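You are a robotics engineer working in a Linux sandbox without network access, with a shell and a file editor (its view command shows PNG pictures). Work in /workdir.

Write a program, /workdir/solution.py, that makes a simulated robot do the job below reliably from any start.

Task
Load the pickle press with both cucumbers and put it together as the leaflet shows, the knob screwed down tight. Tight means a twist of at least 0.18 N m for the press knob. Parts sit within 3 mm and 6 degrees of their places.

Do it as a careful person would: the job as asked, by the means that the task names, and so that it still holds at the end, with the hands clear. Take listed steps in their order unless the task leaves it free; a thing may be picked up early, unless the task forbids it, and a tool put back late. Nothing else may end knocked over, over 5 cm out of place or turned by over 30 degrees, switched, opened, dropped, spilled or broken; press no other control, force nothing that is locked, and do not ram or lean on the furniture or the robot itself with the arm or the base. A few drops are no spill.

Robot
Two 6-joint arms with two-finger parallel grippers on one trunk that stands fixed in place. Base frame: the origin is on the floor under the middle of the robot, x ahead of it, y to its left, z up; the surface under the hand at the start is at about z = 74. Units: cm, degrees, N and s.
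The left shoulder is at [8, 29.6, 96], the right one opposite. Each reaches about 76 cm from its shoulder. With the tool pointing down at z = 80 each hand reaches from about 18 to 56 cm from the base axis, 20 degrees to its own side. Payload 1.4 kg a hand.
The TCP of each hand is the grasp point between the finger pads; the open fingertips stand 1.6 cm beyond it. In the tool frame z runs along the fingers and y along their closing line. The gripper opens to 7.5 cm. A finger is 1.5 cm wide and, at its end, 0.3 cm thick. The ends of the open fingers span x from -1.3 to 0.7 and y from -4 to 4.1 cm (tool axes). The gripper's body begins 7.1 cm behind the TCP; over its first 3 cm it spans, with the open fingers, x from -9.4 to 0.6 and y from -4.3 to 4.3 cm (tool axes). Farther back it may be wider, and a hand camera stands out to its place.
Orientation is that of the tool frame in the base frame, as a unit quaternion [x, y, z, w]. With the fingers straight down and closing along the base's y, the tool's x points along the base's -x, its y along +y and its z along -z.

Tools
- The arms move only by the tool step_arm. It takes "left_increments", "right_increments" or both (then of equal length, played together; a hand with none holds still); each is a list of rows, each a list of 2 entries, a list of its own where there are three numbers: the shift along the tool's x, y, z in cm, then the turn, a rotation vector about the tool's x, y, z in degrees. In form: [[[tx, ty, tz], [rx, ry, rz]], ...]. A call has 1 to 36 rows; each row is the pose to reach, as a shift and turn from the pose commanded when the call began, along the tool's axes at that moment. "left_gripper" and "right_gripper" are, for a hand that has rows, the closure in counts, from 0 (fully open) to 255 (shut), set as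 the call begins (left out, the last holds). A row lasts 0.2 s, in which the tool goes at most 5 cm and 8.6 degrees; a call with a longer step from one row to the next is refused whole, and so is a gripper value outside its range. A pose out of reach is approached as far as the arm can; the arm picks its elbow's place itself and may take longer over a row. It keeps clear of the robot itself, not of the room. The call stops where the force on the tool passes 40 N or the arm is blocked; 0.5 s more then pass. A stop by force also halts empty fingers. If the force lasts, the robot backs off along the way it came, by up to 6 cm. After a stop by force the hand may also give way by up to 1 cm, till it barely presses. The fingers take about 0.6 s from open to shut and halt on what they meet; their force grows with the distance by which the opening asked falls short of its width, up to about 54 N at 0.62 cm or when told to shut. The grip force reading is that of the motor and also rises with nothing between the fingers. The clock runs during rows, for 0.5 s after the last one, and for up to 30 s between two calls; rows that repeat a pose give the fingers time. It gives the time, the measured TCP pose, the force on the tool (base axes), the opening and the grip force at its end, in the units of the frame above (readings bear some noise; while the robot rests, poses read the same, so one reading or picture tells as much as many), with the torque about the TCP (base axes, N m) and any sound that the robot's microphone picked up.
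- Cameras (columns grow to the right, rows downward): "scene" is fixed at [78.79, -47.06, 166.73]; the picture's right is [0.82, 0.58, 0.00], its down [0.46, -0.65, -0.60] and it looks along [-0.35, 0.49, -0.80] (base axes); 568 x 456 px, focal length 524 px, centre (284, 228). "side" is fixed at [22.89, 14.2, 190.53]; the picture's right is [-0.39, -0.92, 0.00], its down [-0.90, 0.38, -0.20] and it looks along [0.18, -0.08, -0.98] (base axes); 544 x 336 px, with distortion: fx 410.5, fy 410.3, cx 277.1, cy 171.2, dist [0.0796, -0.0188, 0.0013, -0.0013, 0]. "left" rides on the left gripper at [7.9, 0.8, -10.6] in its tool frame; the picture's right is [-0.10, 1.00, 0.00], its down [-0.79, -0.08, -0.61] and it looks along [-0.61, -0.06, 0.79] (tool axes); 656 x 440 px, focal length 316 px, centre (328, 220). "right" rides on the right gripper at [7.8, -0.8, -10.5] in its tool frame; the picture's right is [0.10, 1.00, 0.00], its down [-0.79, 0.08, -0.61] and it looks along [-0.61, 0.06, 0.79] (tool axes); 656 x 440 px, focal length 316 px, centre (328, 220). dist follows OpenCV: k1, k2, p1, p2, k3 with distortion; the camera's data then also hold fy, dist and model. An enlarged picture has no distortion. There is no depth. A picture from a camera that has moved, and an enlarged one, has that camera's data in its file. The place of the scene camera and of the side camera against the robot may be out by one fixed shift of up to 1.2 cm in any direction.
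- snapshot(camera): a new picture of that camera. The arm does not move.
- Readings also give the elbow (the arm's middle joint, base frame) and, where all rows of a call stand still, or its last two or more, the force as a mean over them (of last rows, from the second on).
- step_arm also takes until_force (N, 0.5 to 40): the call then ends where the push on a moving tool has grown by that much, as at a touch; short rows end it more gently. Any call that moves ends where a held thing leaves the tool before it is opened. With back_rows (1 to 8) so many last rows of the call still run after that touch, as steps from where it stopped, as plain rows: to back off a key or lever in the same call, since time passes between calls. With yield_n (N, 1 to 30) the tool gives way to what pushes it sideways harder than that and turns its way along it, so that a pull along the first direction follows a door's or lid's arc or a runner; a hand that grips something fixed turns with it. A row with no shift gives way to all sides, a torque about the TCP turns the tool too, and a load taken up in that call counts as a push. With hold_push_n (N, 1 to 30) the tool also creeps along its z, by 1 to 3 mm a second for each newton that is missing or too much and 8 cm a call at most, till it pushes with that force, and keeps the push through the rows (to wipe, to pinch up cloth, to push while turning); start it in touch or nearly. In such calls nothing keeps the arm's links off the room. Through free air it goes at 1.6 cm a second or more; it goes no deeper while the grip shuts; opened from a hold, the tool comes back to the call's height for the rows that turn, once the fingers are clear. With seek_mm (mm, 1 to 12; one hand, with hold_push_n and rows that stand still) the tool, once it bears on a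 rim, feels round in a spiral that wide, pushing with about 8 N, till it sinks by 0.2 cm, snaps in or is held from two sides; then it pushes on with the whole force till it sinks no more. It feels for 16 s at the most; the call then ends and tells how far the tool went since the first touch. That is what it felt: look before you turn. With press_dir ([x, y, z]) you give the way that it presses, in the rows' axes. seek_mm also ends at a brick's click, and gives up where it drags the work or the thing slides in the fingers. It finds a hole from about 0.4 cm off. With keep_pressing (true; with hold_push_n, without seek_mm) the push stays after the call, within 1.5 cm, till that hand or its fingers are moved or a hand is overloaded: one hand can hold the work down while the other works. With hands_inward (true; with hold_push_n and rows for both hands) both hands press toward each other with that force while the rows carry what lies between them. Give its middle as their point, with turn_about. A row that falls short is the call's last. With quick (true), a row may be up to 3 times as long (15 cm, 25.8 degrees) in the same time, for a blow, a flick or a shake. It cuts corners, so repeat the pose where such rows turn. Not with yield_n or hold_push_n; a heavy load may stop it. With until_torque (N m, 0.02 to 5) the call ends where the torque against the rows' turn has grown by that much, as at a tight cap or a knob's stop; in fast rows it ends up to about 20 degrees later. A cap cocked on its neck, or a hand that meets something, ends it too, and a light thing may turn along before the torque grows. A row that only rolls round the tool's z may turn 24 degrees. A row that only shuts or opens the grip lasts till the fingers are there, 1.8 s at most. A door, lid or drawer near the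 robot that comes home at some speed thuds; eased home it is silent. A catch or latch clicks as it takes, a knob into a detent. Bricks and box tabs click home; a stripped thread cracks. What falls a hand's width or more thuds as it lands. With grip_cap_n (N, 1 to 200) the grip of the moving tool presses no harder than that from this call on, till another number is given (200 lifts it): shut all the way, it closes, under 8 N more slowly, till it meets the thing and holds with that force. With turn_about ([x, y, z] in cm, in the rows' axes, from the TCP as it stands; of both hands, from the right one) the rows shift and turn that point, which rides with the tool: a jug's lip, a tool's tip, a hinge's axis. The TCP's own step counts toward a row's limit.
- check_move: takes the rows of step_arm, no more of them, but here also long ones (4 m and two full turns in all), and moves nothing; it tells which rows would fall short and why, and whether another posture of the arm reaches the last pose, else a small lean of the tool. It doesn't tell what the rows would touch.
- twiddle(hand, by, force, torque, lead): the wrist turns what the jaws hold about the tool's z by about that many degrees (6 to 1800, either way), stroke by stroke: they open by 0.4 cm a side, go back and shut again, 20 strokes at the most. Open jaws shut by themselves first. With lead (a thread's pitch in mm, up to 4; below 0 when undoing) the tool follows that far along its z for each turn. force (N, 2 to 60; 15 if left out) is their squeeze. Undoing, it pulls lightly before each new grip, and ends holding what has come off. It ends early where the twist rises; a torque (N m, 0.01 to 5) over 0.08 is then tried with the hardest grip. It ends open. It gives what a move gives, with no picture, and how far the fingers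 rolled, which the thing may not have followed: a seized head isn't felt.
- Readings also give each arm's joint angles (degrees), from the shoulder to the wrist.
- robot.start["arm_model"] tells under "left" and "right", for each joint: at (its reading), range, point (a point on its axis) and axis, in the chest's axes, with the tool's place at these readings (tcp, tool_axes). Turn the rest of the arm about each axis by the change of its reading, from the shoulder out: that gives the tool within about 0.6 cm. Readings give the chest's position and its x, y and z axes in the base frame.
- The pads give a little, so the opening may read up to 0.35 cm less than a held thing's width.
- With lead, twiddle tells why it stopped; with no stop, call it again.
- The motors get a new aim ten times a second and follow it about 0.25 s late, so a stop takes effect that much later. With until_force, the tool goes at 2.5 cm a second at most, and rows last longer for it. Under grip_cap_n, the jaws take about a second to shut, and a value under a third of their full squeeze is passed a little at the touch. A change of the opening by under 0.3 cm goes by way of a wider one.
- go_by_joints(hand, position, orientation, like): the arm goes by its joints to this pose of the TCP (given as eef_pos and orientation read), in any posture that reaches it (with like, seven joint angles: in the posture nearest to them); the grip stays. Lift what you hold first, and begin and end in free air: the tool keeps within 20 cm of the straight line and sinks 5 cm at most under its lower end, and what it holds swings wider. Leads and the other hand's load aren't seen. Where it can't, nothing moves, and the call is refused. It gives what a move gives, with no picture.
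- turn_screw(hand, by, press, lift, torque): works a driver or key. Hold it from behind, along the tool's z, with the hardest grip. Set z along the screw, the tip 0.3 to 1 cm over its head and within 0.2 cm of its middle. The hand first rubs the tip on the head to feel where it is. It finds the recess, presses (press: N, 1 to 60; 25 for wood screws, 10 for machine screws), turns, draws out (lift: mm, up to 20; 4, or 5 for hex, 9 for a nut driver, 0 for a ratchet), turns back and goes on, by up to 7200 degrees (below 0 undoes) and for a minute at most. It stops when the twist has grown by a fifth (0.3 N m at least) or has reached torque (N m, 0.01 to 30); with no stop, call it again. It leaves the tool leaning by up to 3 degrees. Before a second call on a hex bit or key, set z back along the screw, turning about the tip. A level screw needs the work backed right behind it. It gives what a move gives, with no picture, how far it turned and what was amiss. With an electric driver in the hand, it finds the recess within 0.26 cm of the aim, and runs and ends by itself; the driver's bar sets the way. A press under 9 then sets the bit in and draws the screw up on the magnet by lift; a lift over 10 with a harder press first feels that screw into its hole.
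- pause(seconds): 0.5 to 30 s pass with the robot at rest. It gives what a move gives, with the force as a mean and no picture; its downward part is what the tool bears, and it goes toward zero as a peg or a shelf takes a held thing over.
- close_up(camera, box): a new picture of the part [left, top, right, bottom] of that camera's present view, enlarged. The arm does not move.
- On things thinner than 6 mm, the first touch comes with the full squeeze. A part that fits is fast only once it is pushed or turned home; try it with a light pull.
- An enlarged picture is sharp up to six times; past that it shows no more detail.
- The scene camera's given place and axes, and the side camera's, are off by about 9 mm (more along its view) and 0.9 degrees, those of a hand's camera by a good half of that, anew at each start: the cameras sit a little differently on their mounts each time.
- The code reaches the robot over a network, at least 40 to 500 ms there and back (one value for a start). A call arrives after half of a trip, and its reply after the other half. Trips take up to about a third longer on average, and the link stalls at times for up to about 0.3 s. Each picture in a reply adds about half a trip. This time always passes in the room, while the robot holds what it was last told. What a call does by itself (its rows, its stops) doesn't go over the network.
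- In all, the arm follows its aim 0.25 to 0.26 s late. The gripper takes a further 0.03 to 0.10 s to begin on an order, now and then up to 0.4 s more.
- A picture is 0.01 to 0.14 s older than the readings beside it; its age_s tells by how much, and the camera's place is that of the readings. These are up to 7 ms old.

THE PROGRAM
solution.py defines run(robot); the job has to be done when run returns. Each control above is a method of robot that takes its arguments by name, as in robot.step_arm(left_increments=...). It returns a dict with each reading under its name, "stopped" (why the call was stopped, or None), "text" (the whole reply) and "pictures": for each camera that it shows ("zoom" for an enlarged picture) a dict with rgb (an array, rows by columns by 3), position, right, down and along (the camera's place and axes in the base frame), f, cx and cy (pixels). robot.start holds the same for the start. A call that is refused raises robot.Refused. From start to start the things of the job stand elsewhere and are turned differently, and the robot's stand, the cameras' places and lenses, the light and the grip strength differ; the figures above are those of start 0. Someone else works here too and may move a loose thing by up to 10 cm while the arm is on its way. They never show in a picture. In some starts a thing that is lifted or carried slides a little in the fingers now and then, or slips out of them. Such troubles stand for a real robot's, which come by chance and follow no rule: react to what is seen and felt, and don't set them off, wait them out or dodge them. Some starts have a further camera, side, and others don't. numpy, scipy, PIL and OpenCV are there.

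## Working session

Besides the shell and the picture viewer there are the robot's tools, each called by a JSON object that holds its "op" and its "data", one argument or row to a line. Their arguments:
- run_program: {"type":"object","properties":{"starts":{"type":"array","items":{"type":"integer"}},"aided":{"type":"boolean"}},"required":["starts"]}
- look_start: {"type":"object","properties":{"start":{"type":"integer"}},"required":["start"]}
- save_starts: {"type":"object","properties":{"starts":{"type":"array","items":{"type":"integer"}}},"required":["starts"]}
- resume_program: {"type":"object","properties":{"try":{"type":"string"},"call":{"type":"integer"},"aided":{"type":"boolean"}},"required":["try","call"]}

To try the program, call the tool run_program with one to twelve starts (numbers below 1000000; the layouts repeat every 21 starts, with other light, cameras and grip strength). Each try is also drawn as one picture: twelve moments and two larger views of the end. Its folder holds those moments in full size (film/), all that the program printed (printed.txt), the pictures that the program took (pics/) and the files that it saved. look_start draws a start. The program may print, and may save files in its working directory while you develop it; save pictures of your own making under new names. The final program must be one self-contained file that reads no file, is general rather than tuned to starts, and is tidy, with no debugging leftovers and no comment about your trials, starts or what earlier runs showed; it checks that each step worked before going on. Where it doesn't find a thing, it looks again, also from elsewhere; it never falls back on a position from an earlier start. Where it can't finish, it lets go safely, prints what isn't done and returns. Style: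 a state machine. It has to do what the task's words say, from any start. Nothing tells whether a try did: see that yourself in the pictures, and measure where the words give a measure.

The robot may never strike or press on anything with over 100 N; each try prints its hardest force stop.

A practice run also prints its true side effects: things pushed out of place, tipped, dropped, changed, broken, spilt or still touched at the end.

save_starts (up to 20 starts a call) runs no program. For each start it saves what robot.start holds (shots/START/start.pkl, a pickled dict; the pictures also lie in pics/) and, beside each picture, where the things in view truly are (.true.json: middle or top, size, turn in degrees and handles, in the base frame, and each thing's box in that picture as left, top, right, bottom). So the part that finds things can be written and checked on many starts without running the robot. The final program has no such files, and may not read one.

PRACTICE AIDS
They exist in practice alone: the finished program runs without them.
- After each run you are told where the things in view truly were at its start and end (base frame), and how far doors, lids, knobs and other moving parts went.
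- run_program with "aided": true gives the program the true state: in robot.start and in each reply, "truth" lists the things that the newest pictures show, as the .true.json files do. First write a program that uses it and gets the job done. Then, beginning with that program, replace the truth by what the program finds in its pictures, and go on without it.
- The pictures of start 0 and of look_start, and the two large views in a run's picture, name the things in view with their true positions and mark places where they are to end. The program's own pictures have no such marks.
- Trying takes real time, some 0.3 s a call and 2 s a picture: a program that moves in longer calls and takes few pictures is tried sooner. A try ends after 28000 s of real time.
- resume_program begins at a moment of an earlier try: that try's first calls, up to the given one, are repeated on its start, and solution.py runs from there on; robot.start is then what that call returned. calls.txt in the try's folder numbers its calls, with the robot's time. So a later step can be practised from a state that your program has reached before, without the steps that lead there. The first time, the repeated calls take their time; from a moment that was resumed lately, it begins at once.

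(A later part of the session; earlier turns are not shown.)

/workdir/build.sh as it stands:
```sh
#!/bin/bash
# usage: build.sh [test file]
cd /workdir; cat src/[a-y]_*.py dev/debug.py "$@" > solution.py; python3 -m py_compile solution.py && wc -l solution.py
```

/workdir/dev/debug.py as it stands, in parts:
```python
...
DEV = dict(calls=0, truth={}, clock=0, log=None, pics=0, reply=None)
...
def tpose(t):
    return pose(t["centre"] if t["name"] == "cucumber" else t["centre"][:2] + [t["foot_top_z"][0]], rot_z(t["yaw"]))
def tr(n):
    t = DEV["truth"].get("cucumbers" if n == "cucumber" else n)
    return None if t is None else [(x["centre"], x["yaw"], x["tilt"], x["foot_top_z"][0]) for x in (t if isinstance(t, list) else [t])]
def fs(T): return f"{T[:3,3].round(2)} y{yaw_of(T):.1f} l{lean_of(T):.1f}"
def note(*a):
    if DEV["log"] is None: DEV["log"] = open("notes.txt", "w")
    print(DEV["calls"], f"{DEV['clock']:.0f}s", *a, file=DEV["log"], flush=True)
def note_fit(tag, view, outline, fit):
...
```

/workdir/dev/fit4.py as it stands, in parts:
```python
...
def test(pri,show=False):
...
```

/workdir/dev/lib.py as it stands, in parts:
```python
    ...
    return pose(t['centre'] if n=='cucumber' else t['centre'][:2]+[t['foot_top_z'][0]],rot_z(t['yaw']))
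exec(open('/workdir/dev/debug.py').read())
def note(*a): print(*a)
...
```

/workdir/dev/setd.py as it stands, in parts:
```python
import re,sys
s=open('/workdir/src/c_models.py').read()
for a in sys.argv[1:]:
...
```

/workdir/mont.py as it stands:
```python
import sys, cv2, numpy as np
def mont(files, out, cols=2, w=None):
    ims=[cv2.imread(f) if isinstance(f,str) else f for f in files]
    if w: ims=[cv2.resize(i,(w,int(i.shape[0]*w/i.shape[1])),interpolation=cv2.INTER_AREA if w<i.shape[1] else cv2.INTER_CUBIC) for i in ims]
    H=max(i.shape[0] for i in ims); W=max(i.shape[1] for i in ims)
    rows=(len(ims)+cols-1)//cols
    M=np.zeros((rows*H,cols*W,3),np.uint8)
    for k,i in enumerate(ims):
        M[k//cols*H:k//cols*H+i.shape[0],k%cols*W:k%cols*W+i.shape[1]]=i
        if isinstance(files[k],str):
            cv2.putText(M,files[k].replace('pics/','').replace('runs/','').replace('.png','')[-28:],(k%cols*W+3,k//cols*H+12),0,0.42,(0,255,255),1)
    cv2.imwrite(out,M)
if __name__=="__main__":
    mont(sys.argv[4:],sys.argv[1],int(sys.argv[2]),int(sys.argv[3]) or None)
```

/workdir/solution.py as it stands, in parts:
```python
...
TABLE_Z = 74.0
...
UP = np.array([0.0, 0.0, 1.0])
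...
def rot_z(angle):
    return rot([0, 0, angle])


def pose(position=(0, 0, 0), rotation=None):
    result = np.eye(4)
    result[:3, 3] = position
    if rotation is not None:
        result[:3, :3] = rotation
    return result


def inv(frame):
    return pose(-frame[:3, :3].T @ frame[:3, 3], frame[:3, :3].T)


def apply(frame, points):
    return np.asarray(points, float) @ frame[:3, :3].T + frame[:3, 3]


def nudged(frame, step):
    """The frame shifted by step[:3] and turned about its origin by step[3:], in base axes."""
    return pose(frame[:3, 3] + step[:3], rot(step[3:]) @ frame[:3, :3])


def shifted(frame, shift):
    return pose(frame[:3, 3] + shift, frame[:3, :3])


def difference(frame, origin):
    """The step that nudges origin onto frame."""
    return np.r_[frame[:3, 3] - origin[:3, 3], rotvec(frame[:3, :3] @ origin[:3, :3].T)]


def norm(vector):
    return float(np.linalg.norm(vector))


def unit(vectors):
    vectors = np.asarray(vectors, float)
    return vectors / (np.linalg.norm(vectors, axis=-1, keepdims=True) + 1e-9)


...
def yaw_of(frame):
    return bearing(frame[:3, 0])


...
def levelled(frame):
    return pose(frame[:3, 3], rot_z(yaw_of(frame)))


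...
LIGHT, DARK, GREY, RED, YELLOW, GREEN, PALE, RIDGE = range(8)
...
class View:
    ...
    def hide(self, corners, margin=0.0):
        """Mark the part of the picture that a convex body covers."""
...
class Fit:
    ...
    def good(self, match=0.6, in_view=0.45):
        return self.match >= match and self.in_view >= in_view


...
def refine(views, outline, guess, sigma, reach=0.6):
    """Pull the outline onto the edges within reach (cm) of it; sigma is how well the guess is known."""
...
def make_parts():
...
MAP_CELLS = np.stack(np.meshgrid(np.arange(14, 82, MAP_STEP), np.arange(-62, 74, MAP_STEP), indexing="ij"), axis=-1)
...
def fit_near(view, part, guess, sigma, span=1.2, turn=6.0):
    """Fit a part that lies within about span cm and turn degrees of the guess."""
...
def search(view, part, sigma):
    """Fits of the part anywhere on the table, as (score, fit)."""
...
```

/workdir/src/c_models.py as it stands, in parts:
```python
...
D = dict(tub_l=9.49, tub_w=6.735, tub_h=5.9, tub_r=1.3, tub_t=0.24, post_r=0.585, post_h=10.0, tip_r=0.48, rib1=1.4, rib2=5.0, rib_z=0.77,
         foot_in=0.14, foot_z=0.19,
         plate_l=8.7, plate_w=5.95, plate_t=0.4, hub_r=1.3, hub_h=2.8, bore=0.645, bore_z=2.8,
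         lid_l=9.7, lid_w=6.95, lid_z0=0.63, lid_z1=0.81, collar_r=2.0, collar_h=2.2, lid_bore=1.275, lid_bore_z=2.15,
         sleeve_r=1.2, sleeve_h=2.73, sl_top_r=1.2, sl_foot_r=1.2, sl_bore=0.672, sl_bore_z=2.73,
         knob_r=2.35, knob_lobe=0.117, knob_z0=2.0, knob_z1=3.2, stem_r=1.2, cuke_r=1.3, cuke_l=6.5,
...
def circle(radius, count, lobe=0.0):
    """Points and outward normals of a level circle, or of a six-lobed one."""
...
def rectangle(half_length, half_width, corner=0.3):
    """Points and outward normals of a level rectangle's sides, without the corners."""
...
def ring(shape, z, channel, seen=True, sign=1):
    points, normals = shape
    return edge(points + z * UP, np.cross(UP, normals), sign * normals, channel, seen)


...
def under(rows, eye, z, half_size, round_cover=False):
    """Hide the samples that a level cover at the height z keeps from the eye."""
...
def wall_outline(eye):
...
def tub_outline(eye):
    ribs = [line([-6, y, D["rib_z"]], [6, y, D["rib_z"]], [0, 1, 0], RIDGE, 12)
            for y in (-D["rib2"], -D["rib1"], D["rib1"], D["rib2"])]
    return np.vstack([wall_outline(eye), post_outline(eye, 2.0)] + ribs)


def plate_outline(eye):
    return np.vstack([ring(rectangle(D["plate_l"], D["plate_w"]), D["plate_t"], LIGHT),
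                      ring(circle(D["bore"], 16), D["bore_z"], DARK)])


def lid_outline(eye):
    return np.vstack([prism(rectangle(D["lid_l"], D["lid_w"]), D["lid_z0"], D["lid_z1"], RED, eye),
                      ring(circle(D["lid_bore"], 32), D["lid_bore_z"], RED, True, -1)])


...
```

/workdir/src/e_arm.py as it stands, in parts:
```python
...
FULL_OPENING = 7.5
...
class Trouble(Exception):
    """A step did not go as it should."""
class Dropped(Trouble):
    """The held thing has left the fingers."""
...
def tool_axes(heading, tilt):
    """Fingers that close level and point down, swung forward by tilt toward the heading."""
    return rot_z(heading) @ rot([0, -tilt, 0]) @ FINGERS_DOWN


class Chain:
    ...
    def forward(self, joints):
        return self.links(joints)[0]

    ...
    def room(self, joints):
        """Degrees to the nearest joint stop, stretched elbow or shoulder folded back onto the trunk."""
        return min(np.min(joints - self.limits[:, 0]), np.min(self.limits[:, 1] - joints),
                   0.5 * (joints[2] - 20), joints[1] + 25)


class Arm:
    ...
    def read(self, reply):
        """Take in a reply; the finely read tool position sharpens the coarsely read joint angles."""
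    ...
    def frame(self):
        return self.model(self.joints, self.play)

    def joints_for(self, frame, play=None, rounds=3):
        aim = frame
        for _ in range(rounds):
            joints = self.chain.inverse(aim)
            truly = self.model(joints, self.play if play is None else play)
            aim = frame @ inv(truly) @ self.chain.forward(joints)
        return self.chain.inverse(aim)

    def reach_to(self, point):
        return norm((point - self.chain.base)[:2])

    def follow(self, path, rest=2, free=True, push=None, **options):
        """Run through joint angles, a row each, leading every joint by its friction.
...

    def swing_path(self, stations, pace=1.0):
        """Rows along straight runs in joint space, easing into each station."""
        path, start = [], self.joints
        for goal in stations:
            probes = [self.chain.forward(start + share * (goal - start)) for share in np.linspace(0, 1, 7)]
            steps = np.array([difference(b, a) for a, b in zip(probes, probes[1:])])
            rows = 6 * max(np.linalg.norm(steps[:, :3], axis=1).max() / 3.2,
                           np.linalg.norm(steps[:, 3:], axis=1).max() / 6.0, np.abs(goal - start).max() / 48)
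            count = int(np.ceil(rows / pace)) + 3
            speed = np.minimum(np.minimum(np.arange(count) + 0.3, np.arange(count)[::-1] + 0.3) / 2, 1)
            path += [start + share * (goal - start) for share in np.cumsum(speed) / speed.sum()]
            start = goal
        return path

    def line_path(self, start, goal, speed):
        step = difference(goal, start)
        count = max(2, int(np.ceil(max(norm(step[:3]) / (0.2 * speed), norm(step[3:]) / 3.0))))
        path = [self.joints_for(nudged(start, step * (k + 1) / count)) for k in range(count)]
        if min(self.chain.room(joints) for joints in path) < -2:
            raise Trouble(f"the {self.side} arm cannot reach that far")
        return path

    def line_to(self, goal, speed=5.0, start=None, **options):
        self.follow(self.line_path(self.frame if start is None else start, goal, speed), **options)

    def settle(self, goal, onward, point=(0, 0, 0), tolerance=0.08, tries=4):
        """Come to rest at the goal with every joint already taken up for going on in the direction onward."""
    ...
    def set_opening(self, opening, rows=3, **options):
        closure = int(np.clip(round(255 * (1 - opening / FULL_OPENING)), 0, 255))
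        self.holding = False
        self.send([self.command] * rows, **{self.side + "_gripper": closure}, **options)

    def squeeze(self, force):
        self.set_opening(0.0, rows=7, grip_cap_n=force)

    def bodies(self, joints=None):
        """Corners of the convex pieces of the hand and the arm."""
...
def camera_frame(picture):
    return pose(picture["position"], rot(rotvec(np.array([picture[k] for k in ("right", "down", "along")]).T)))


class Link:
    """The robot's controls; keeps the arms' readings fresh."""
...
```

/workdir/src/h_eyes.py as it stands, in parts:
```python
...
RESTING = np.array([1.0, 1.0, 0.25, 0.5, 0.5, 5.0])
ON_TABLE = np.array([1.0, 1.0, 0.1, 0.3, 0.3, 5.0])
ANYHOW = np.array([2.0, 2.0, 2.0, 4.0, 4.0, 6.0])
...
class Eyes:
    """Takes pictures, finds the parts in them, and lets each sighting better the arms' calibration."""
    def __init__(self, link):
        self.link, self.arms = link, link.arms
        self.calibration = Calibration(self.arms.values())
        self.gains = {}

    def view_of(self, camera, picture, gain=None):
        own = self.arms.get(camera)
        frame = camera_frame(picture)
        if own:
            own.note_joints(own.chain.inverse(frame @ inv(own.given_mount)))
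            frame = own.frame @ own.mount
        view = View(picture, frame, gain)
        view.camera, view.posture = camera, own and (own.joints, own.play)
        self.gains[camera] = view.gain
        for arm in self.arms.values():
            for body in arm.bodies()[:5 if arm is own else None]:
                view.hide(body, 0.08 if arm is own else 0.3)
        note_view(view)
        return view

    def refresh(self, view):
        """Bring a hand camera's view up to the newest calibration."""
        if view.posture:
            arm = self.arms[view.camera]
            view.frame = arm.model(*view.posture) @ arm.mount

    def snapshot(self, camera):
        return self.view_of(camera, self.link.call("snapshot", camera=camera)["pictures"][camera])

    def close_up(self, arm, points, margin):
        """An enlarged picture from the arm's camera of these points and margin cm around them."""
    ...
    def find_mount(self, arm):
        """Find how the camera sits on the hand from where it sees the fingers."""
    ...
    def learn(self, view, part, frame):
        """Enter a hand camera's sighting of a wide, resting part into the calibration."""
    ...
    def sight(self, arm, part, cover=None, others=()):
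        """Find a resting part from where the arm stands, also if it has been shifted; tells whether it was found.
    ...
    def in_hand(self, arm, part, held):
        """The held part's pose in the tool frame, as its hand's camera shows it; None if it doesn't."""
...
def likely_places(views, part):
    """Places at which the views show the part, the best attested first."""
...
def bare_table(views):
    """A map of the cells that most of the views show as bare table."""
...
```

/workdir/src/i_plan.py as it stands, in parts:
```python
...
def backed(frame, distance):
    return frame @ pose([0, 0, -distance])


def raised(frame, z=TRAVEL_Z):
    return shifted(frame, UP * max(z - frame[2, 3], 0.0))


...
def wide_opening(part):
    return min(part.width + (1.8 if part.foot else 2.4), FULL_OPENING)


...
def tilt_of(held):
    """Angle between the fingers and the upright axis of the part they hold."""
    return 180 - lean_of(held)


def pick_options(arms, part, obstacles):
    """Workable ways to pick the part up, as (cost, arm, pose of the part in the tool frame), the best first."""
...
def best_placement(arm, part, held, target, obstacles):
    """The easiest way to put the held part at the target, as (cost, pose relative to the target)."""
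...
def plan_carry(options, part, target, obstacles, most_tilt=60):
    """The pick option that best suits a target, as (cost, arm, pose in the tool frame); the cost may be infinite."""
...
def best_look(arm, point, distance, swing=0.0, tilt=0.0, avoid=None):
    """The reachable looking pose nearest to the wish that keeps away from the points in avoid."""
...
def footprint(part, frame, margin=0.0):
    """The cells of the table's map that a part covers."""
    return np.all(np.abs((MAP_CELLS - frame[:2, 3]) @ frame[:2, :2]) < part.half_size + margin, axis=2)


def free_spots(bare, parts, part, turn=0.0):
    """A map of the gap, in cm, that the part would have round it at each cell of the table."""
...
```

```bash
cd /workdir && cat > src/j_moves.py <<'E'


# ---------------------------------------------------------------- moving about

def travel(arm, goal):
    """Go to a pose: straight if it is close by, else up, across and down."""
    start = arm.frame
    step = difference(goal, start)
    if norm(step[:2]) < 3.0 and norm(step[3:]) < 12.0:
        arm.line_to(goal, 8.0)
        return
    up, over = (highest(arm, end) for end in (start, goal))
    path = arm.line_path(start, up, 9.0) if up[2, 3] > start[2, 3] + 0.5 else []
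    path += arm.swing_path(path[-1] if path else arm.joints, arm.joints_for(over))
    if over[2, 3] > goal[2, 3] + 0.05:
        path += arm.line_path(over, goal, 7.0)
    arm.follow(path)


def highest(arm, frame):
    """The pose at travelling height over this one; at the end of the arm's reach it is drawn in a little."""
    inward = unit((arm.chain.base - frame[:3, 3]) * [1, 1, 0])
    for draw in range(0, 9):
        above = nudged(raised(frame), np.r_[0.5 * draw * inward, 1.5 * draw * np.cross(UP, inward)])
        if arm.chain.room(arm.joints_for(above)) > 0.5:
            return above if frame[2, 3] < TRAVEL_Z else frame
    return frame


def own_side(arm, position, heading, tilt):
    """A pose given for the left arm, mirrored for the right one."""
    return pose(np.array(position) * [1, arm.sign, 1], tool_axes(arm.sign * heading, tilt))


def park(arm):
    goal = own_side(arm, (26, 42, 98), 30, 3)
    if norm(difference(goal, arm.frame)[:3]) > 3:
        travel(arm, goal)
E
cat > src/k_job.py <<'E'


# ---------------------------------------------------------------- the job

SURVEY_POSES = [((28, 20, 102), -25, 14), ((32, 16, 99), -70, 8), ((30, 36, 102), 12, 12)]
FURTHER_POSES = [((42, 42, 100), 20, 22), ((44, 22, 100), -10, 22), ((38, 6, 100), -40, 18), ((22, 28, 96), 0, 0)]
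POST_TOP = 10.0
UPRIGHT_REACH = 42.0


class Job:
    """The state machine.  Each state is a method that does one step, checks it and returns the next state."""

    def __init__(self, robot):
        self.link = Link(robot)
        self.arms = list(self.link.arms.values())
        self.eyes = Eyes(self.link)
        self.parts = make_parts()
        self.tub, self.knob = self.parts[0], self.parts[-1]
        self.bare = None
        self.arm = self.part = self.held = self.spot = None
        self.tub_known = False
        self.tight = False
        self.troubles = 0

    def run(self, state=None):
        state = state or self.survey
        while state:
            note("STATE", state.__name__, self.part and self.part.name, self.arm and self.arm.side)
            keep_state(self, state)
            try:
                state = state()
            except Trouble as trouble:
                note("TROUBLE", trouble)
                print("trouble:", trouble)
                return

    def other(self, arm):
        return self.arms[arm is self.arms[0]]

    def obstacles(self, part):
        """Points of all that the hand must keep off while it handles this part."""
        eye = np.array([20.0, 15.0, 30.0])
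        own = wall_outline(eye) if part is self.tub or (part.fitted and not part.foot) else tub_outline(eye)
        return np.vstack([apply(self.tub.frame, own[:, :3])]
                         + [other.points() for other in self.parts[1:] if other is not part and not other.fitted])

    def look_alikes(self, part):
        return [other.frame for other in self.parts if other.foot and part.foot and other is not part]

    # -- finding things

    def survey(self):
        """Look the table over with every camera and find all parts."""
        eyes = self.eyes
        for arm in self.arms:
            park(arm)
        views = [eyes.snapshot(camera) for camera in self.link.start["pictures"] if camera not in self.link.arms]
        for arm in self.arms:
            for station in SURVEY_POSES:
                travel(arm, own_side(arm, *station))
                if station is SURVEY_POSES[0]:
                    eyes.find_mount(arm)
                view = eyes.snapshot(arm.side)
                views.append(view)
                for part in self.parts[::-1]:
                    found = search(view, part, ANYHOW) if part.half_size[1] > 5 else []
                    if found and found[0][0] > part.least_score:
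                        close = eyes.close_up(arm, part.points(found[0][1].frame), 1.5)
                        fit = refine([close], part.outline, found[0][1].frame, ANYHOW, 0.3)
                        note_fit(part.name, close, part.outline, fit)
                        eyes.learn(close, part, fit.frame)
                        eyes.refresh(view)
            park(arm)
        for view in views:
            eyes.refresh(view)
            if not view.posture:
                eyes.align(view, self.parts)
        self.bare = bare_table(views)
        for part in self.parts:
            taken = [frame for frame in self.look_alikes(part) if frame is not None]
            places = [p for p in likely_places(views, part) if all(norm((p - t)[:2, 3]) > 2.5 for t in taken)]
            if not places:
                raise Trouble(f"the {part.name} was not found")
            part.frame = places[0]
        return self.choose_step

    def choose_step(self):
        self.spot = None
        waiting = [part for part in self.parts[1:] if not part.fitted]
        if not waiting:
            return self.finish if self.tight else self.tighten
        if min(arm.reach_to(self.tub.frame[:3, 3]) for arm in self.arms) > UPRIGHT_REACH:
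            self.part, self.tub_known = self.tub, False
            return self.approach
        if not self.tub_known:
            return self.study_tub
        self.part = waiting[0]
        return self.approach

    def study_tub(self):
        """Look at the tub from all sides with both hands, which calibrates the arms where it matters."""
        for arm in self.arms[::-1]:
            park(self.other(arm))
            for distance, swing, tilt in ((30, 0, 0), (27, 50, 15), (32, 0, 35), (27, -50, 15)):
                travel(arm, best_look(arm, apply(self.tub.frame, 4 * UP), distance, swing, tilt))
                if not self.eyes.sight(arm, self.tub):
                    raise Trouble("the tub is not where it was")
        note("errors", *[arm.errors.round(2) for arm in self.arms])
        self.tub_known = True
        return self.choose_step

    # -- fetching a part

    def tub_spots(self):
        """Free places for the tub where a hand can stand upright over it, the handiest first."""
        reach = np.array([np.linalg.norm(MAP_CELLS - arm.chain.base[:2], axis=2) for arm in self.arms])
        base = (np.where(reach.min(axis=0) < UPRIGHT_REACH - 1.5, 0, np.inf)
                + 0.12 * np.maximum(reach - UPRIGHT_REACH + 2, 0).sum(axis=0)
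                + 0.2 * np.maximum(30 - reach.min(axis=0), 0)
                + 0.02 * np.linalg.norm(MAP_CELLS - self.tub.frame[:2, 3], axis=2))
        spots = []
        for turn in (0, -20, 20, -45, 45, -70, 70, 90):
            gaps = free_spots(self.bare, self.parts, self.tub, turn)
            costs = base + np.where(gaps > 0, 0.5 * np.maximum(2.5 - gaps, 0) ** 2, np.inf) + abs(turn) / 40
            cell = np.unravel_index(costs.argmin(), costs.shape)
            if costs[cell] < np.inf:
                spots.append((costs[cell], pose([*MAP_CELLS[cell], TABLE_Z], rot_z(yaw_of(self.tub.frame) + turn))))
        return [frame for _, frame in sorted(spots, key=lambda spot: spot[0])]

    def staging_spots(self, part):
        """Free places from which the hand nearest to the tub can take the part over."""
        taker = min(self.arms, key=lambda arm: arm.reach_to(self.tub.frame[:3, 3]) + 3 * arm.sign)
        if taker.reach_to(self.tub.frame[:3, 3]) > UPRIGHT_REACH:
            taker = self.other(taker)
        giver = min(self.arms, key=lambda arm: arm.reach_to(part.frame[:3, 3]))
        take, give = (np.linalg.norm(MAP_CELLS - arm.chain.base[:2], axis=2) for arm in (taker, giver))
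        gaps = free_spots(self.bare, self.parts, part)
        costs = (np.where((gaps > 0.5) & (take < UPRIGHT_REACH + 1) & (take > 22) & (give > 22), 0, np.inf)
                 + 0.2 * np.maximum(3 - gaps, 0) ** 2 + 0.1 * np.maximum(give - 44, 0) + 0.03 * np.abs(take - 36)
                 + sum(0.5 * footprint(self.tub, self.tub.frame, margin) for margin in (4, 6, 8, 10))
                 + 5 * footprint(part, part.frame, 3))
        spots = []
        while len(spots) < 6 and costs.min() < np.inf:
            place = MAP_CELLS[np.unravel_index(costs.argmin(), costs.shape)]
            spots.append(pose([*place, TABLE_Z + part.foot], part.frame[:3, :3]))
            costs[np.linalg.norm(MAP_CELLS - place, axis=2) < 5] = np.inf
        return spots

    def plan(self):
        """Choose the arm and the hold, and a place to set the part down if it cannot go straight to the press."""
        part = self.part
        obstacles = self.obstacles(part)
        options = pick_options(self.arms, part, obstacles)
        if part is not self.tub:
            most_tilt = dict(knob=0, sleeve=30).get(part.name, 40)
            cost, arm, held = plan_carry(options, part, self.tub.frame @ part.seat, obstacles, most_tilt)
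            if cost < 8:
                return arm, held, None
        for spot in self.tub_spots() if part is self.tub else self.staging_spots(part):
            cost, arm, held = plan_carry(options, part, spot, obstacles)
            if cost < np.inf:
                return arm, held, spot
        raise Trouble(f"no hand can get at the {part.name}")

    def approach(self):
        """Bring the open fingers just short of the part, looking twice on the way."""
        part = self.part
        self.arm, self.held, self.spot = self.plan()
        arm, planned = self.arm, part.frame
        note("  plan", arm.side, "tilt", round(tilt_of(self.held)), self.held[:3, 3].round(1), self.spot is not None and fs(self.spot))
        park(self.other(arm))
        arm.set_opening(FULL_OPENING, rows=1)
        for back, allowed in ((LOOK_BACK, 2.0), (4.5 if part is self.tub else 3.2, 0.8)):
            travel(arm, backed(part.frame @ inv(self.held), back))
            if not self.eyes.sight(arm, part, others=self.look_alikes(part)):
                raise Trouble(f"the {part.name} is not where it was")
            if not part.period:
                part.frame[:3, :3] = planned[:3, :3]
            step = difference(part.frame, planned)
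            if norm(step[:2]) > allowed or abs(step[5]) > 10:
                return self.choose_step
            planned = part.frame
        return self.grasp

    def grasp(self):
        arm, part = self.arm, self.part
        tool = part.frame @ inv(self.held)
        arm.set_opening(wide_opening(part), rows=1)
        arm.settle(backed(tool, 2.5), tool[:3, 2], PAD, 0.15, 2)
        arm.line_to(tool, 2.5, backed(tool, 2.5), free=False)
        miss = apply(arm.frame, PAD) - apply(tool, PAD)
        note("  grasp miss", miss.round(2))
        if norm(miss) > 0.7:
            raise Trouble(f"the fingers did not get round the {part.name}")
        part.mark, part.handled = None, True
        arm.squeeze(part.force)
        note("  gripped", arm.opening, DEV["reply"][arm.side + "_grip_force"])
        if not -0.5 < arm.opening - part.width < 0.45:
            raise Trouble(f"the fingers did not close on the {part.name}")
        arm.holding = True
        self.held = inv(arm.frame) @ part.frame
        self.held[1, 3] = 0.0
        arm.line_to(shifted(tool, 2.0 * UP), 3.0, free=False)
        arm.line_to(highest(arm, tool), 8.0, shifted(tool, 2.0 * UP))
        self.feel_hold()
        if self.spot is not None:
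            return self.set_down
        return self.load if part.foot else self.mount

    def feel_hold(self):
        """See how the part lies in the fingers now."""
        held = self.eyes.in_hand(self.arm, self.part, self.held)
        if held is None:
            raise Dropped(f"the {self.part.name} is not in the fingers as it should be")
        self.held = held

    def let_go(self, gap):
        arm, part = self.arm, self.part
        part.frame = levelled(arm.frame @ self.held)
        note("  before release", fs(arm.frame @ self.held), tr(part.name.split()[-1]), "tub", tr("tub"))
        arm.set_opening(part.width + 2 * gap, rows=4)
        start = arm.frame
        arm.line_to(backed(start, 3.0), 3.0, free=False)
        arm.line_to(backed(start, LOOK_BACK), 8.0, backed(start, 3.0))
        arm.set_opening(FULL_OPENING, rows=1)

    def set_down(self):
        """Stand the held part on a free place of the table."""
        arm, part = self.arm, self.part
        cost, turn = best_placement(arm, part, self.held, self.spot, self.obstacles(part))
        if turn is None:
            raise Trouble(f"the {part.name} cannot be set down as it is held")
        target = self.spot @ turn
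        travel(arm, shifted(target @ inv(self.held), 2.0 * UP))
        self.feel_hold()
        arm.line_to(shifted(target @ inv(self.held), -0.3 * UP), 2.0, free=False)
        self.let_go(1.0)
        if not self.eyes.sight(arm, part, others=self.look_alikes(part)):
            raise Trouble(f"the {part.name} does not stand where it was put")
        return self.choose_step

    # -- building the press

    def sight_tub(self, arm, holder=None):
        cover = holder and self.part.points(holder.frame @ self.held)
        if not self.eyes.sight(arm, self.tub, cover):
            raise Trouble("the tub is not where it was")

    def load(self):
        """Lay the held cucumber beside the post."""
        arm, part, tub = self.arm, self.part, self.tub
        cost, turn = best_placement(arm, part, self.held, tub.frame @ part.seat, self.obstacles(part))
        if turn is None:
            raise Trouble(f"the {part.name} cannot go into the tub as it is held")

        def tool(height):
            return shifted(tub.frame @ part.seat @ turn @ inv(self.held), height * UP)

        travel(arm, highest(arm, tool(0)))
        self.sight_tub(arm, arm)
        arm.line_to(tool(6.0), 6.0)
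        self.feel_hold()
        self.sight_tub(arm, arm)
        arm.line_to(tool(2.0), 4.0)
        tub.mark = None
        arm.settle(tool(1.5), -UP, PAD, 0.1, 3)
        arm.line_to(tool(-0.1), 1.5, tool(1.5), free=False)
        self.let_go(0.25)
        return self.check

    def watch(self, witness):
        """Find the tub under a wide held part through the other hand's camera, which sees both."""
        arm, part, tub = self.arm, self.part, self.tub
        believed = arm.frame @ self.held
        view = self.eyes.close_up(witness, np.vstack([part.points(believed), tub.points()]), 1.5)
        seen = fit_near(view, part, believed, np.array([0.6, 0.6, 0.12, 0.6, 0.6, 2.0]), 0.8, 0)
        note_fit("watched " + part.name, view, part.outline, seen)
        view.hide(part.points(seen.frame), 0.1)
        below = fit_near(view, tub, tub.frame, ON_TABLE, 1.2, 3)
        note_fit("watched tub", view, tub.outline, below)
        if not (seen.good(0.55, 0.4) and below.good(0.55, 0.25)):
            raise Trouble(f"the {part.name} does not show over the tub")
        offset = difference(believed, seen.frame) * [1, 1, 0, 0, 0, 1]
        note("  watch: offset", difference(believed, seen.frame).round(2), "tub moved", difference(nudged(below.frame, offset), tub.frame).round(2), "truth", tr(part.name), tr("tub"))
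        tub.frame = levelled(nudged(below.frame, offset))

    def mount(self):
        """Lower the held part over the post."""
        arm, part, tub = self.arm, self.part, self.tub
        cost, turn = best_placement(arm, part, self.held, tub.frame @ part.seat, self.obstacles(part))
        if turn is None:
            raise Trouble(f"the {part.name} cannot go onto the post as it is held")

        def tool(height):
            return tub.frame @ pose(height * UP) @ turn @ inv(self.held)

        witness = self.other(arm) if part.half_size[1] > 5 else None
        travel(arm, tool(POST_TOP + (3.0 if witness else 4.5)))
        self.feel_hold()
        if witness:
            avoid = np.vstack(arm.bodies() + [part.points(arm.frame @ self.held)])
            travel(witness, best_look(witness, apply(tub.frame, 8 * UP), 34, 0, 40, avoid))
            self.watch(witness)
        else:
            self.sight_tub(arm, arm)
        arm.line_to(tool(POST_TOP + 1.0), 4.0)
        arm.settle(tool(POST_TOP + 0.5), -UP, self.held[:3, 3], 0.06)
        if witness:
            self.watch(witness)
        else:
            self.feel_hold()
        note("  over post", fs(inv(tub.frame) @ arm.frame @ self.held), tr(part.name), tr("tub"))
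        tub.mark = None
        seat = part.seat[2, 3]
        arm.line_to(tool(POST_TOP - 1.2), 1.2, tool(POST_TOP + 0.5), free=False)
        note("  entered", fs(inv(tub.frame) @ arm.frame @ self.held), tr(part.name), tr("tub"))
        if part is self.knob:
            part.fitted = True
            return self.tighten
        if (inv(tub.frame) @ arm.frame @ self.held)[2, 3] > POST_TOP - 0.5:
            raise Trouble(f"the {part.name} stands on the post")
        arm.line_to(tool(seat - 0.4), 2.0, tool(POST_TOP - 1.2), free=False)
        note("  lowered", fs(inv(tub.frame) @ arm.frame @ self.held), tr(part.name), tr("tub"))
        self.let_go(0.8)
        return self.check

    def check(self):
        """See whether the part just put in sits in its place."""
        arm, part, tub = self.arm, self.part, self.tub
        park(self.other(arm))
        tub.contents[part.name] = part
        travel(arm, best_look(arm, apply(tub.frame, 4 * UP), 26))
        self.sight_tub(arm)
        part.frame = tub.frame @ part.seat
        if not self.eyes.sight(arm, part, others=self.look_alikes(part)):
            raise Trouble(f"the {part.name} is not in its place")
        note("  CHECK", part.name, fs(inv(tub.frame) @ part.frame), rel(part.name.split()[-1]))
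        part.fitted = True
        return self.choose_step

    def tighten(self):
        return None

    def finish(self):
        for arm in self.arms:
            park(arm)


def run(robot):
    Job(robot).run()
E
./py - <<'E'
s=open('/workdir/src/e_arm.py').read()
a=s.index('    def swing_path(');b=s.index('    def line_path(')
s=s[:a]+'''    def swing_path(self, start, goal):
        """Rows along a straight run in joint space, eased at both ends."""
        probes = [self.chain.forward(start + share * (goal - start)) for share in np.linspace(0, 1, 7)]
        steps = np.array([difference(b, a) for a, b in zip(probes, probes[1:])])
        rows = 6 * max(np.linalg.norm(steps[:, :3], axis=1).max() / 3.2,
                       np.linalg.norm(steps[:, 3:], axis=1).max() / 6.0, np.abs(goal - start).max() / 48)
        ticks = np.arange(int(np.ceil(rows)) + 3) + 0.3
        speed = np.minimum(np.minimum(ticks, ticks[::-1]) / 2, 1)
        return [start + share * (goal - start) for share in np.cumsum(speed) / speed.sum()]

'''+s[b:]
open('/workdir/src/e_arm.py','w').write(s)
s=open('/workdir/src/h_eyes.py').read()
s=s.replace('''    def snapshot(self, camera):''','''    def align(self, view, parts):
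        """Shift a fixed camera's view so that it agrees with the hand cameras about the wide parts."""
        shifts = []
        for part in parts:
            found = search(view, part, 1.6 * RESTING) if part.mark is not None else []
            if found and found[0][0] > part.least_score:
                shifts.append((self.calibration.marks[part.mark][1] - found[0][1].frame)[:3, 3])
        shifts = [shift for shift in shifts if norm(shift) < 10]
        if shifts:
            self.shifts[view.camera] = self.shifts.get(view.camera, 0) + np.median(shifts, axis=0)
            view.frame = shifted(view.frame, np.median(shifts, axis=0))

    def snapshot(self, camera):''')
s=s.replace("        self.gains = {}\n","        self.gains, self.shifts = {}, {}\n")
s=s.replace("        frame = camera_frame(picture)\n        if own:","        frame = shifted(camera_frame(picture), self.shifts.get(camera, 0))\n        if own:")
open('/workdir/src/h_eyes.py','w').write(s)
s=open('/workdir/src/c_models.py').read()
s=s.replace('''def plate_outline(eye):
    return np.vstack([ring(rectangle(D["plate_l"], D["plate_w"]), D["plate_t"], LIGHT),
                      ring(circle(D["bore"], 16), D["bore_z"], DARK)])
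''','''def plate_outline(eye):
    dots = np.array([(1.8 * i, 1.8 * j + 0.9, 0) for i in range(-4, 5) for j in range(-3, 3)
                     if abs(i) > 1 or j not in (-1, 0)])
    points, normals = circle(D["dot_r"], 4)
    holes = (dots[:, None] + points).reshape(-1, 3), np.tile(normals, (len(dots), 1))
    holes = under(ring(holes, D["plate_t"], DARK, norm(eye) < 60), eye, D["hub_h"], D["hub_r"] + 0.2, True)
    return np.vstack([ring(rectangle(D["plate_l"], D["plate_w"]), D["plate_t"], LIGHT),
                      ring(circle(D["bore"], 16), D["bore_z"], DARK), holes])
''').replace("plate_t=0.4,","plate_t=0.4, dot_r=0.16,")
open('/workdir/src/c_models.py','w').write(s)
open('/workdir/dev/debug.py','a').write('''def rel(n):
    t = DEV["truth"].get("cucumbers" if n == "cucumber" else n)
    if t is None or "tub" not in DEV["truth"]: return None
    return [fs(inv(tpose(DEV["truth"]["tub"])) @ tpose(x)) + f" t{x['tilt']}" for x in (t if isinstance(t, list) else [t])]
class _P(pickle.Pickler):
    def persistent_id(self, o):
        if o is DEV.get("robot") and o is not None: return "robot"
        if callable(o) and globals().get(getattr(o, "__name__", "")) is o: return "g:" + o.__name__
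class _U(pickle.Unpickler):
    def persistent_load(self, p): return DEV["robot"] if p == "robot" else globals()[p[2:]]
def _flat(o, seen):
    return o
def keep_state(job, state):
    DEV["robot"] = job.link.robot
    start = job.link.start
    job.link.start = dict(start, pictures={k: dict(v, rgb=np.zeros(v["rgb"].shape[:2] + (0,), np.uint8)) for k, v in start["pictures"].items()})
    try:
        with open(f"s{DEV['calls']:04d}_{state.__name__}.pkl", "wb") as f: _P(f).dump((job, state.__name__, DEV["calls"], DEV["truth"]))
    except Exception as e: note("no state", e)
    job.link.start = start
def load_state(robot, blob):
    import io, base64, zlib
    DEV["robot"] = robot
    job, name, DEV["calls"], DEV["truth"] = _U(io.BytesIO(zlib.decompress(base64.b64decode(blob)))).load()
    return job, name
''')
E
cat > resume.sh <<'E'
#!/bin/bash
# usage: resume.sh state.pkl [test file defining test(job, name)]
cd /workdir; ./build.sh $2 >/dev/null
python3 - "$1" "$2" >> solution.py <<'F'
import sys,zlib,base64
print("BLOB=%r"%base64.b64encode(zlib.compress(open(sys.argv[1],'rb').read())))
print("def run(robot):\n    job,name=load_state(robot,BLOB)\n    "+("test(job,name)" if sys.argv[2] else "job.run(getattr(job,name))"))
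F
python3 -m py_compile solution.py; ls -la solution.py
E
chmod +x resume.sh; ./build.sh; python3 -m pyflakes solution.py 2>&1 | head
```

```text
1717 solution.py
python3.13: No module named pyflakes
```

{"op": "run_program", "data": {
  "starts": [0,1,4],
  "aided": true
}}

```text
start 0: the program ran to its end; ended at 114 s after 57 calls; force stops 0; side effects: pickle tray left is still touched; picture: runs/007_start0/film.png
truly, at the start (base frame, cm): pickle tub middle [38.6, 17.5, 79.0], turned -178.0 degrees; cucumber middle [53.3, 56.6, 75.7], turned -7.0 degrees; cucumber middle [51.4, 51.1, 75.7], turned -7.0 degrees; press plate middle [50.8, 41.1, 75.8], turned -7.0 degrees; press sleeve middle [40.8, -20.5, 75.4], turned -26.0 degrees; press lid middle [54.5, -0.1, 75.5], turned 0.0 degrees; press knob middle [58.2, -26.1, 75.6], turned 114.0 degrees; cucumber tray middle [51.5, 47.0, 74.6], turned -97.0 degrees
truly, at the end (base frame, cm): pickle tub middle [38.6, 17.5, 79.0], turned -178.0 degrees; cucumber middle [53.3, 56.6, 75.7], turned -7.0 degrees; cucumber middle [51.4, 51.1, 75.7], turned -7.0 degrees; press plate middle [50.8, 41.0, 75.8], turned -7.0 degrees; press sleeve middle [40.8, -20.5, 75.4], turned -26.0 degrees; press lid middle [54.5, -0.1, 75.5], turned 0.0 degrees; press knob middle [58.2, -26.1, 75.6], turned 114.0 degrees; cucumber tray middle [51.5, 47.0, 74.6], turned -97.0 degrees; pickle press leaflet middle [79.5, 22.6, 87.3], turned -89.0 degrees
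trouble: the fingers did not close on the first cucumber

start 1: the program ran to its end; ended at 86 s after 42 calls; force stops 0; side effects: none; picture: runs/007_start1/film.png
truly, at the start (base frame, cm): pickle tub middle [53.4, 2.3, 79.0], turned 94.0 degrees; cucumber middle [53.6, 37.9, 75.7], turned -3.0 degrees; cucumber middle [52.2, 32.2, 75.7], turned -3.0 degrees; press plate middle [52.3, 22.2, 75.8], turned -3.0 degrees; press sleeve middle [35.6, -31.3, 75.4], turned -157.0 degrees; press lid middle [53.7, -20.1, 75.5], turned -1.0 degrees; press knob middle [44.2, -32.4, 76.0], turned -76.0 degrees; oak tray middle [53.6, -24.7, 74.6], turned -91.0 degrees; cucumber tray middle [52.6, 28.2, 74.6], turned -93.0 degrees
truly, at the end (base frame, cm): pickle tub middle [53.4, 2.5, 79.0], turned 94.0 degrees; cucumber middle [53.6, 37.9, 75.7], turned -3.0 degrees; cucumber middle [52.2, 32.2, 75.7], turned -3.0 degrees; press plate middle [52.3, 22.2, 75.8], turned -3.0 degrees; press sleeve middle [35.6, -31.3, 75.4], turned -157.0 degrees; press lid middle [53.7, -20.1, 75.5], turned -1.0 degrees; press knob middle [44.2, -32.4, 76.0], turned -76.0 degrees; pickle press leaflet middle [77.7, -1.2, 87.3], turned -91.0 degrees; cucumber tray middle [52.6, 28.2, 74.6], turned -93.0 degrees; oak tray middle [53.6, -24.7, 74.6], turned -91.0 degrees
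trouble: it slipped out of the left hand

start 4: the program ran to its end; ended at 199 s after 77 calls; force stops 0; side effects: pickle tray left is still touched; picture: runs/007_start4/film.png
truly, at the start (base frame, cm): pickle tub middle [55.5, 1.5, 79.0], turned -83.0 degrees; cucumber middle [52.8, 39.5, 75.7], turned -8.0 degrees; cucumber middle [50.8, 34.0, 75.7], turned -8.0 degrees; press plate middle [50.0, 24.0, 75.8], turned -8.0 degrees; press sleeve middle [44.5, -29.1, 75.8], turned -62.0 degrees; press lid middle [52.2, -19.0, 75.5], turned 1.0 degrees; press knob middle [39.9, -5.7, 75.6], turned 147.0 degrees; cucumber tray middle [50.8, 29.9, 74.6], turned -98.0 degrees; oak tray middle [52.3, -23.6, 74.6], turned -89.0 degrees
truly, at the end (base frame, cm): pickle tub middle [31.3, 11.1, 79.0], turned -83.0 degrees; cucumber middle [52.8, 39.5, 75.7], turned -8.0 degrees; cucumber middle [50.8, 34.0, 75.7], turned -8.0 degrees; press plate middle [50.0, 24.0, 75.8], turned -8.0 degrees; press sleeve middle [44.5, -29.1, 75.8], turned -62.0 degrees; press lid middle [52.2, -19.0, 75.5], turned 1.0 degrees; press knob middle [39.9, -5.7, 75.6], turned 147.0 degrees; cucumber tray middle [50.8, 29.9, 74.6], turned -98.0 degrees; oak tray middle [52.3, -23.6, 74.6], turned -89.0 degrees; pickle press leaflet middle [79.9, 1.2, 87.3], turned -86.0 degrees
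trouble: the fingers did not close on the first cucumber
```

```bash
cd /workdir && tail -n +38 runs/007_start0/notes.txt | cut -c1-210 | tail -42; tail -14 runs/007_start1/notes.txt | cut -c1-200; tail -8 runs/007_start4/notes.txt | cut -c1-200; ./py mont.py tmp/m.png 3 600 $(ls runs/007_start0/v*.jpg | tail -3) $(ls runs/007_start1/v*.jpg | tail -2) $(ls runs/007_start4/v*held*.jpg | tail -1)
```

```text
33 65s    learn right tub [ 0.44 -0.14  0.18  0.06  0.08  0.08] [0.03 0.02 0.03 0.09 0.15 0.11]
33 65s   sight tub [38.03 17.53 74.  ] y1.4 l0.0 truth [([38.6, 17.5, 79.0], -178.0, 0, 74.0)]
35 68s   fit tub [37.95 17.52 74.02] y1.5 l0.2 m0.85 v0.98 [0.01 0.02 0.02 0.07 0.12 0.13]
35 68s    learn right tub [-0.04 -0.01  0.02  0.25  0.06  0.1 ] [0.01 0.02 0.02 0.07 0.13 0.13]
35 68s   sight tub [37.98 17.5  74.  ] y1.5 l0.0 truth [([38.6, 17.5, 79.0], -178.0, 0, 74.0)]
37 72s   fit tub [37.96 17.62 74.12] y1.5 l0.4 m0.86 v0.97 [0.02 0.02 0.02 0.06 0.08 0.11]
37 72s    learn right tub [-0.04  0.1   0.13  0.38  0.14  0.11] [0.02 0.03 0.02 0.07 0.09 0.11]
37 72s   sight tub [37.97 17.53 74.03] y1.6 l0.0 truth [([38.6, 17.5, 79.0], -178.0, 0, 74.0)]
39 76s   fit tub [37.98 17.57 73.96] y1.5 l0.0 m0.80 v0.88 [0.03 0.01 0.02 0.15 0.1  0.13]
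39 76s    learn right tub [ 0.01  0.07 -0.04 -0.02 -0.04  0.04] [0.03 0.01 0.02 0.17 0.11 0.13]
39 76s   sight tub [37.98 17.54 73.98] y1.5 l0.0 truth [([38.6, 17.5, 79.0], -178.0, 0, 74.0)]
42 87s   fit tub [37.82 17.61 74.06] y1.6 l0.3 m0.91 v0.88 [0.02 0.01 0.03 0.12 0.19 0.1 ]
42 87s    learn left tub [-0.18  0.11  0.09 -0.15  0.49  0.03] [0.02 0.01 0.03 0.13 0.2  0.1 ]
42 87s   sight tub [37.93 17.58 74.04] y1.6 l0.0 truth [([38.6, 17.5, 79.0], -178.0, 0, 74.0)]
44 91s   fit tub [37.96 17.51 74.11] y1.5 l0.1 m0.95 v0.96 [0.02 0.01 0.02 0.12 0.14 0.09]
44 91s    learn left tub [-0.04 -0.03  0.12  0.04  0.16  0.05] [0.03 0.01 0.03 0.12 0.15 0.09]
44 91s   sight tub [37.99 17.51 74.06] y1.5 l0.0 truth [([38.6, 17.5, 79.0], -178.0, 0, 74.0)]
46 94s   fit tub [37.98 17.61 73.98] y1.4 l0.2 m0.88 v0.95 [0.03 0.01 0.03 0.12 0.11 0.11]
46 94s    learn left tub [-0.01  0.09 -0.02 -0.12  0.14 -0.06] [0.03 0.01 0.03 0.13 0.12 0.11]
46 94s   sight tub [38.   17.59 74.  ] y1.4 l0.0 truth [([38.6, 17.5, 79.0], -178.0, 0, 74.0)]
48 98s   fit tub [38.09 17.57 73.99] y1.5 l0.2 m0.83 v0.88 [0.02 0.01 0.02 0.1  0.14 0.1 ]
48 98s    learn left tub [ 0.09  0.03 -0.02 -0.21 -0.03 -0.01] [0.02 0.01 0.02 0.11 0.17 0.11]
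48 98s   sight tub [38.04 17.58 73.99] y1.5 l0.0 truth [([38.6, 17.5, 79.0], -178.0, 0, 74.0)]
48 98s errors [ 0.03  0.6  -0.01  1.4   0.39  0.53  0.    0.03  0.06  0.24 -0.   -0.   -0.15 -0.02  0.   -0.04 -0.09 -0.04  0.2   0.08 -0.15 -0.05 -1.06 -0.   -0.02 -0.02 -0.    0.16  0.16 -0.  ] [ 0.23  0.17 -
48 98s STATE choose_step None None
48 98s STATE approach first cucumber None
48 98s   plan left tilt 15 [-4.   0.   2.1] False
51 104s   fit first cucumber [51.15 51.17 74.86] y-7.3 l0.0 m0.77 v1.00 [0.06 0.02 0.09 0.5  0.4  0.13]
51 104s   sight first cucumber [51.15 51.17 74.86] y-7.3 l0.0 truth [([53.3, 56.6, 75.7], -7.0, 11, 74.1), ([51.4, 51.1, 75.7], -7.0, 11, 74.1)]
53 106s   fit first cucumber [51.14 51.2  75.18] y-7.1 l0.0 m0.81 v1.00 [0.05 0.01 0.05 0.5  0.32 0.1 ]
53 106s   sight first cucumber [51.14 51.2  75.18] y-7.1 l0.0 truth [([53.3, 56.6, 75.7], -7.0, 11, 74.1), ([51.4, 51.1, 75.7], -7.0, 11, 74.1)]
53 106s STATE grasp first cucumber left
55 110s    settle [0.08 0.05 0.15] [-0.03 -0.21  0.03 -0.1  -0.07 -0.11]
56 112s   grasp miss [-0.06 -0.07  0.15]
57 114s   gripped 3.36 21.3
57 114s TROUBLE the fingers did not close on the first cucumber
28 42s   plan left tilt 25 [3.2 0.  7.6] [32.4 -0.  74. ] y-86.3 l0.0
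31 66s   fit tub [53.5   2.57 74.19] y-85.9 l0.3 m0.86 v0.84 [0.02 0.01 0.02 0.12 0.09 0.12]
31 66s    learn left tub [-0.17  0.16  0.2  -0.07  0.39  0.34] [0.02 0.01 0.02 0.13 0.1  0.12]
31 66s   sight tub [53.56  2.54 74.03] y-85.9 l0.0 truth [([53.4, 2.3, 79.0], 94.0, 0, 74.0)]
33 69s   fit tub [53.58  2.63 74.03] y-85.8 l0.3 m0.85 v0.84 [0.02 0.01 0.02 0.12 0.09 0.12]
33 69s    learn left tub [0.   0.1  0.03 0.22 0.24 0.22] [0.02 0.01 0.02 0.14 0.1  0.12]
33 69s   sight tub [53.59  2.57 74.02] y-85.7 l0.0 truth [([53.4, 2.3, 79.0], 94.0, 0, 74.0)]
33 69s STATE grasp tub left
35 72s    settle [0.34 0.31 0.12] [-0.46 -0.02 -0.16 -0.13  0.02 -0.04]
36 74s    settle [ 0.02  0.02 -0.11] [-0.03  0.15 -0.04 -0.05 -0.06 -0.25]
37 77s   grasp miss [-0.05 -0.09  0.15]
38 79s   gripped 1.12 38.9
40 84s STOP stopped in row 7 (left hand): the held thing left the tool; the commanded pose is now the measured one []
42 86s TROUBLE it slipped out of the left hand
72 186s   fit first cucumber [51.63 33.77 75.01] y-8.5 l0.2 m0.91 v0.80 [0.12 0.02 0.07 0.5  0.47 0.13]
72 186s   sight first cucumber [51.63 33.77 75.01] y-8.5 l0.0 truth [([52.8, 39.5, 75.7], -8.0, 11, 74.1), ([50.8, 34.0, 75.7], -8.0, 11, 74.1)]
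72 186s STATE grasp first cucumber left
74 191s    settle [ 0.21 -0.06  0.3 ] [ 0.08 -0.46  0.17 -0.36 -0.02 -0.04]
75 194s    settle [-0.13 -0.1  -0.16] [ 0.03  0.19  0.01  0.16 -0.2   0.05]
76 196s   grasp miss [0.1  0.03 0.11]
77 199s   gripped 3.36 20.8
77 199s TROUBLE the fingers did not close on the first cucumber
```

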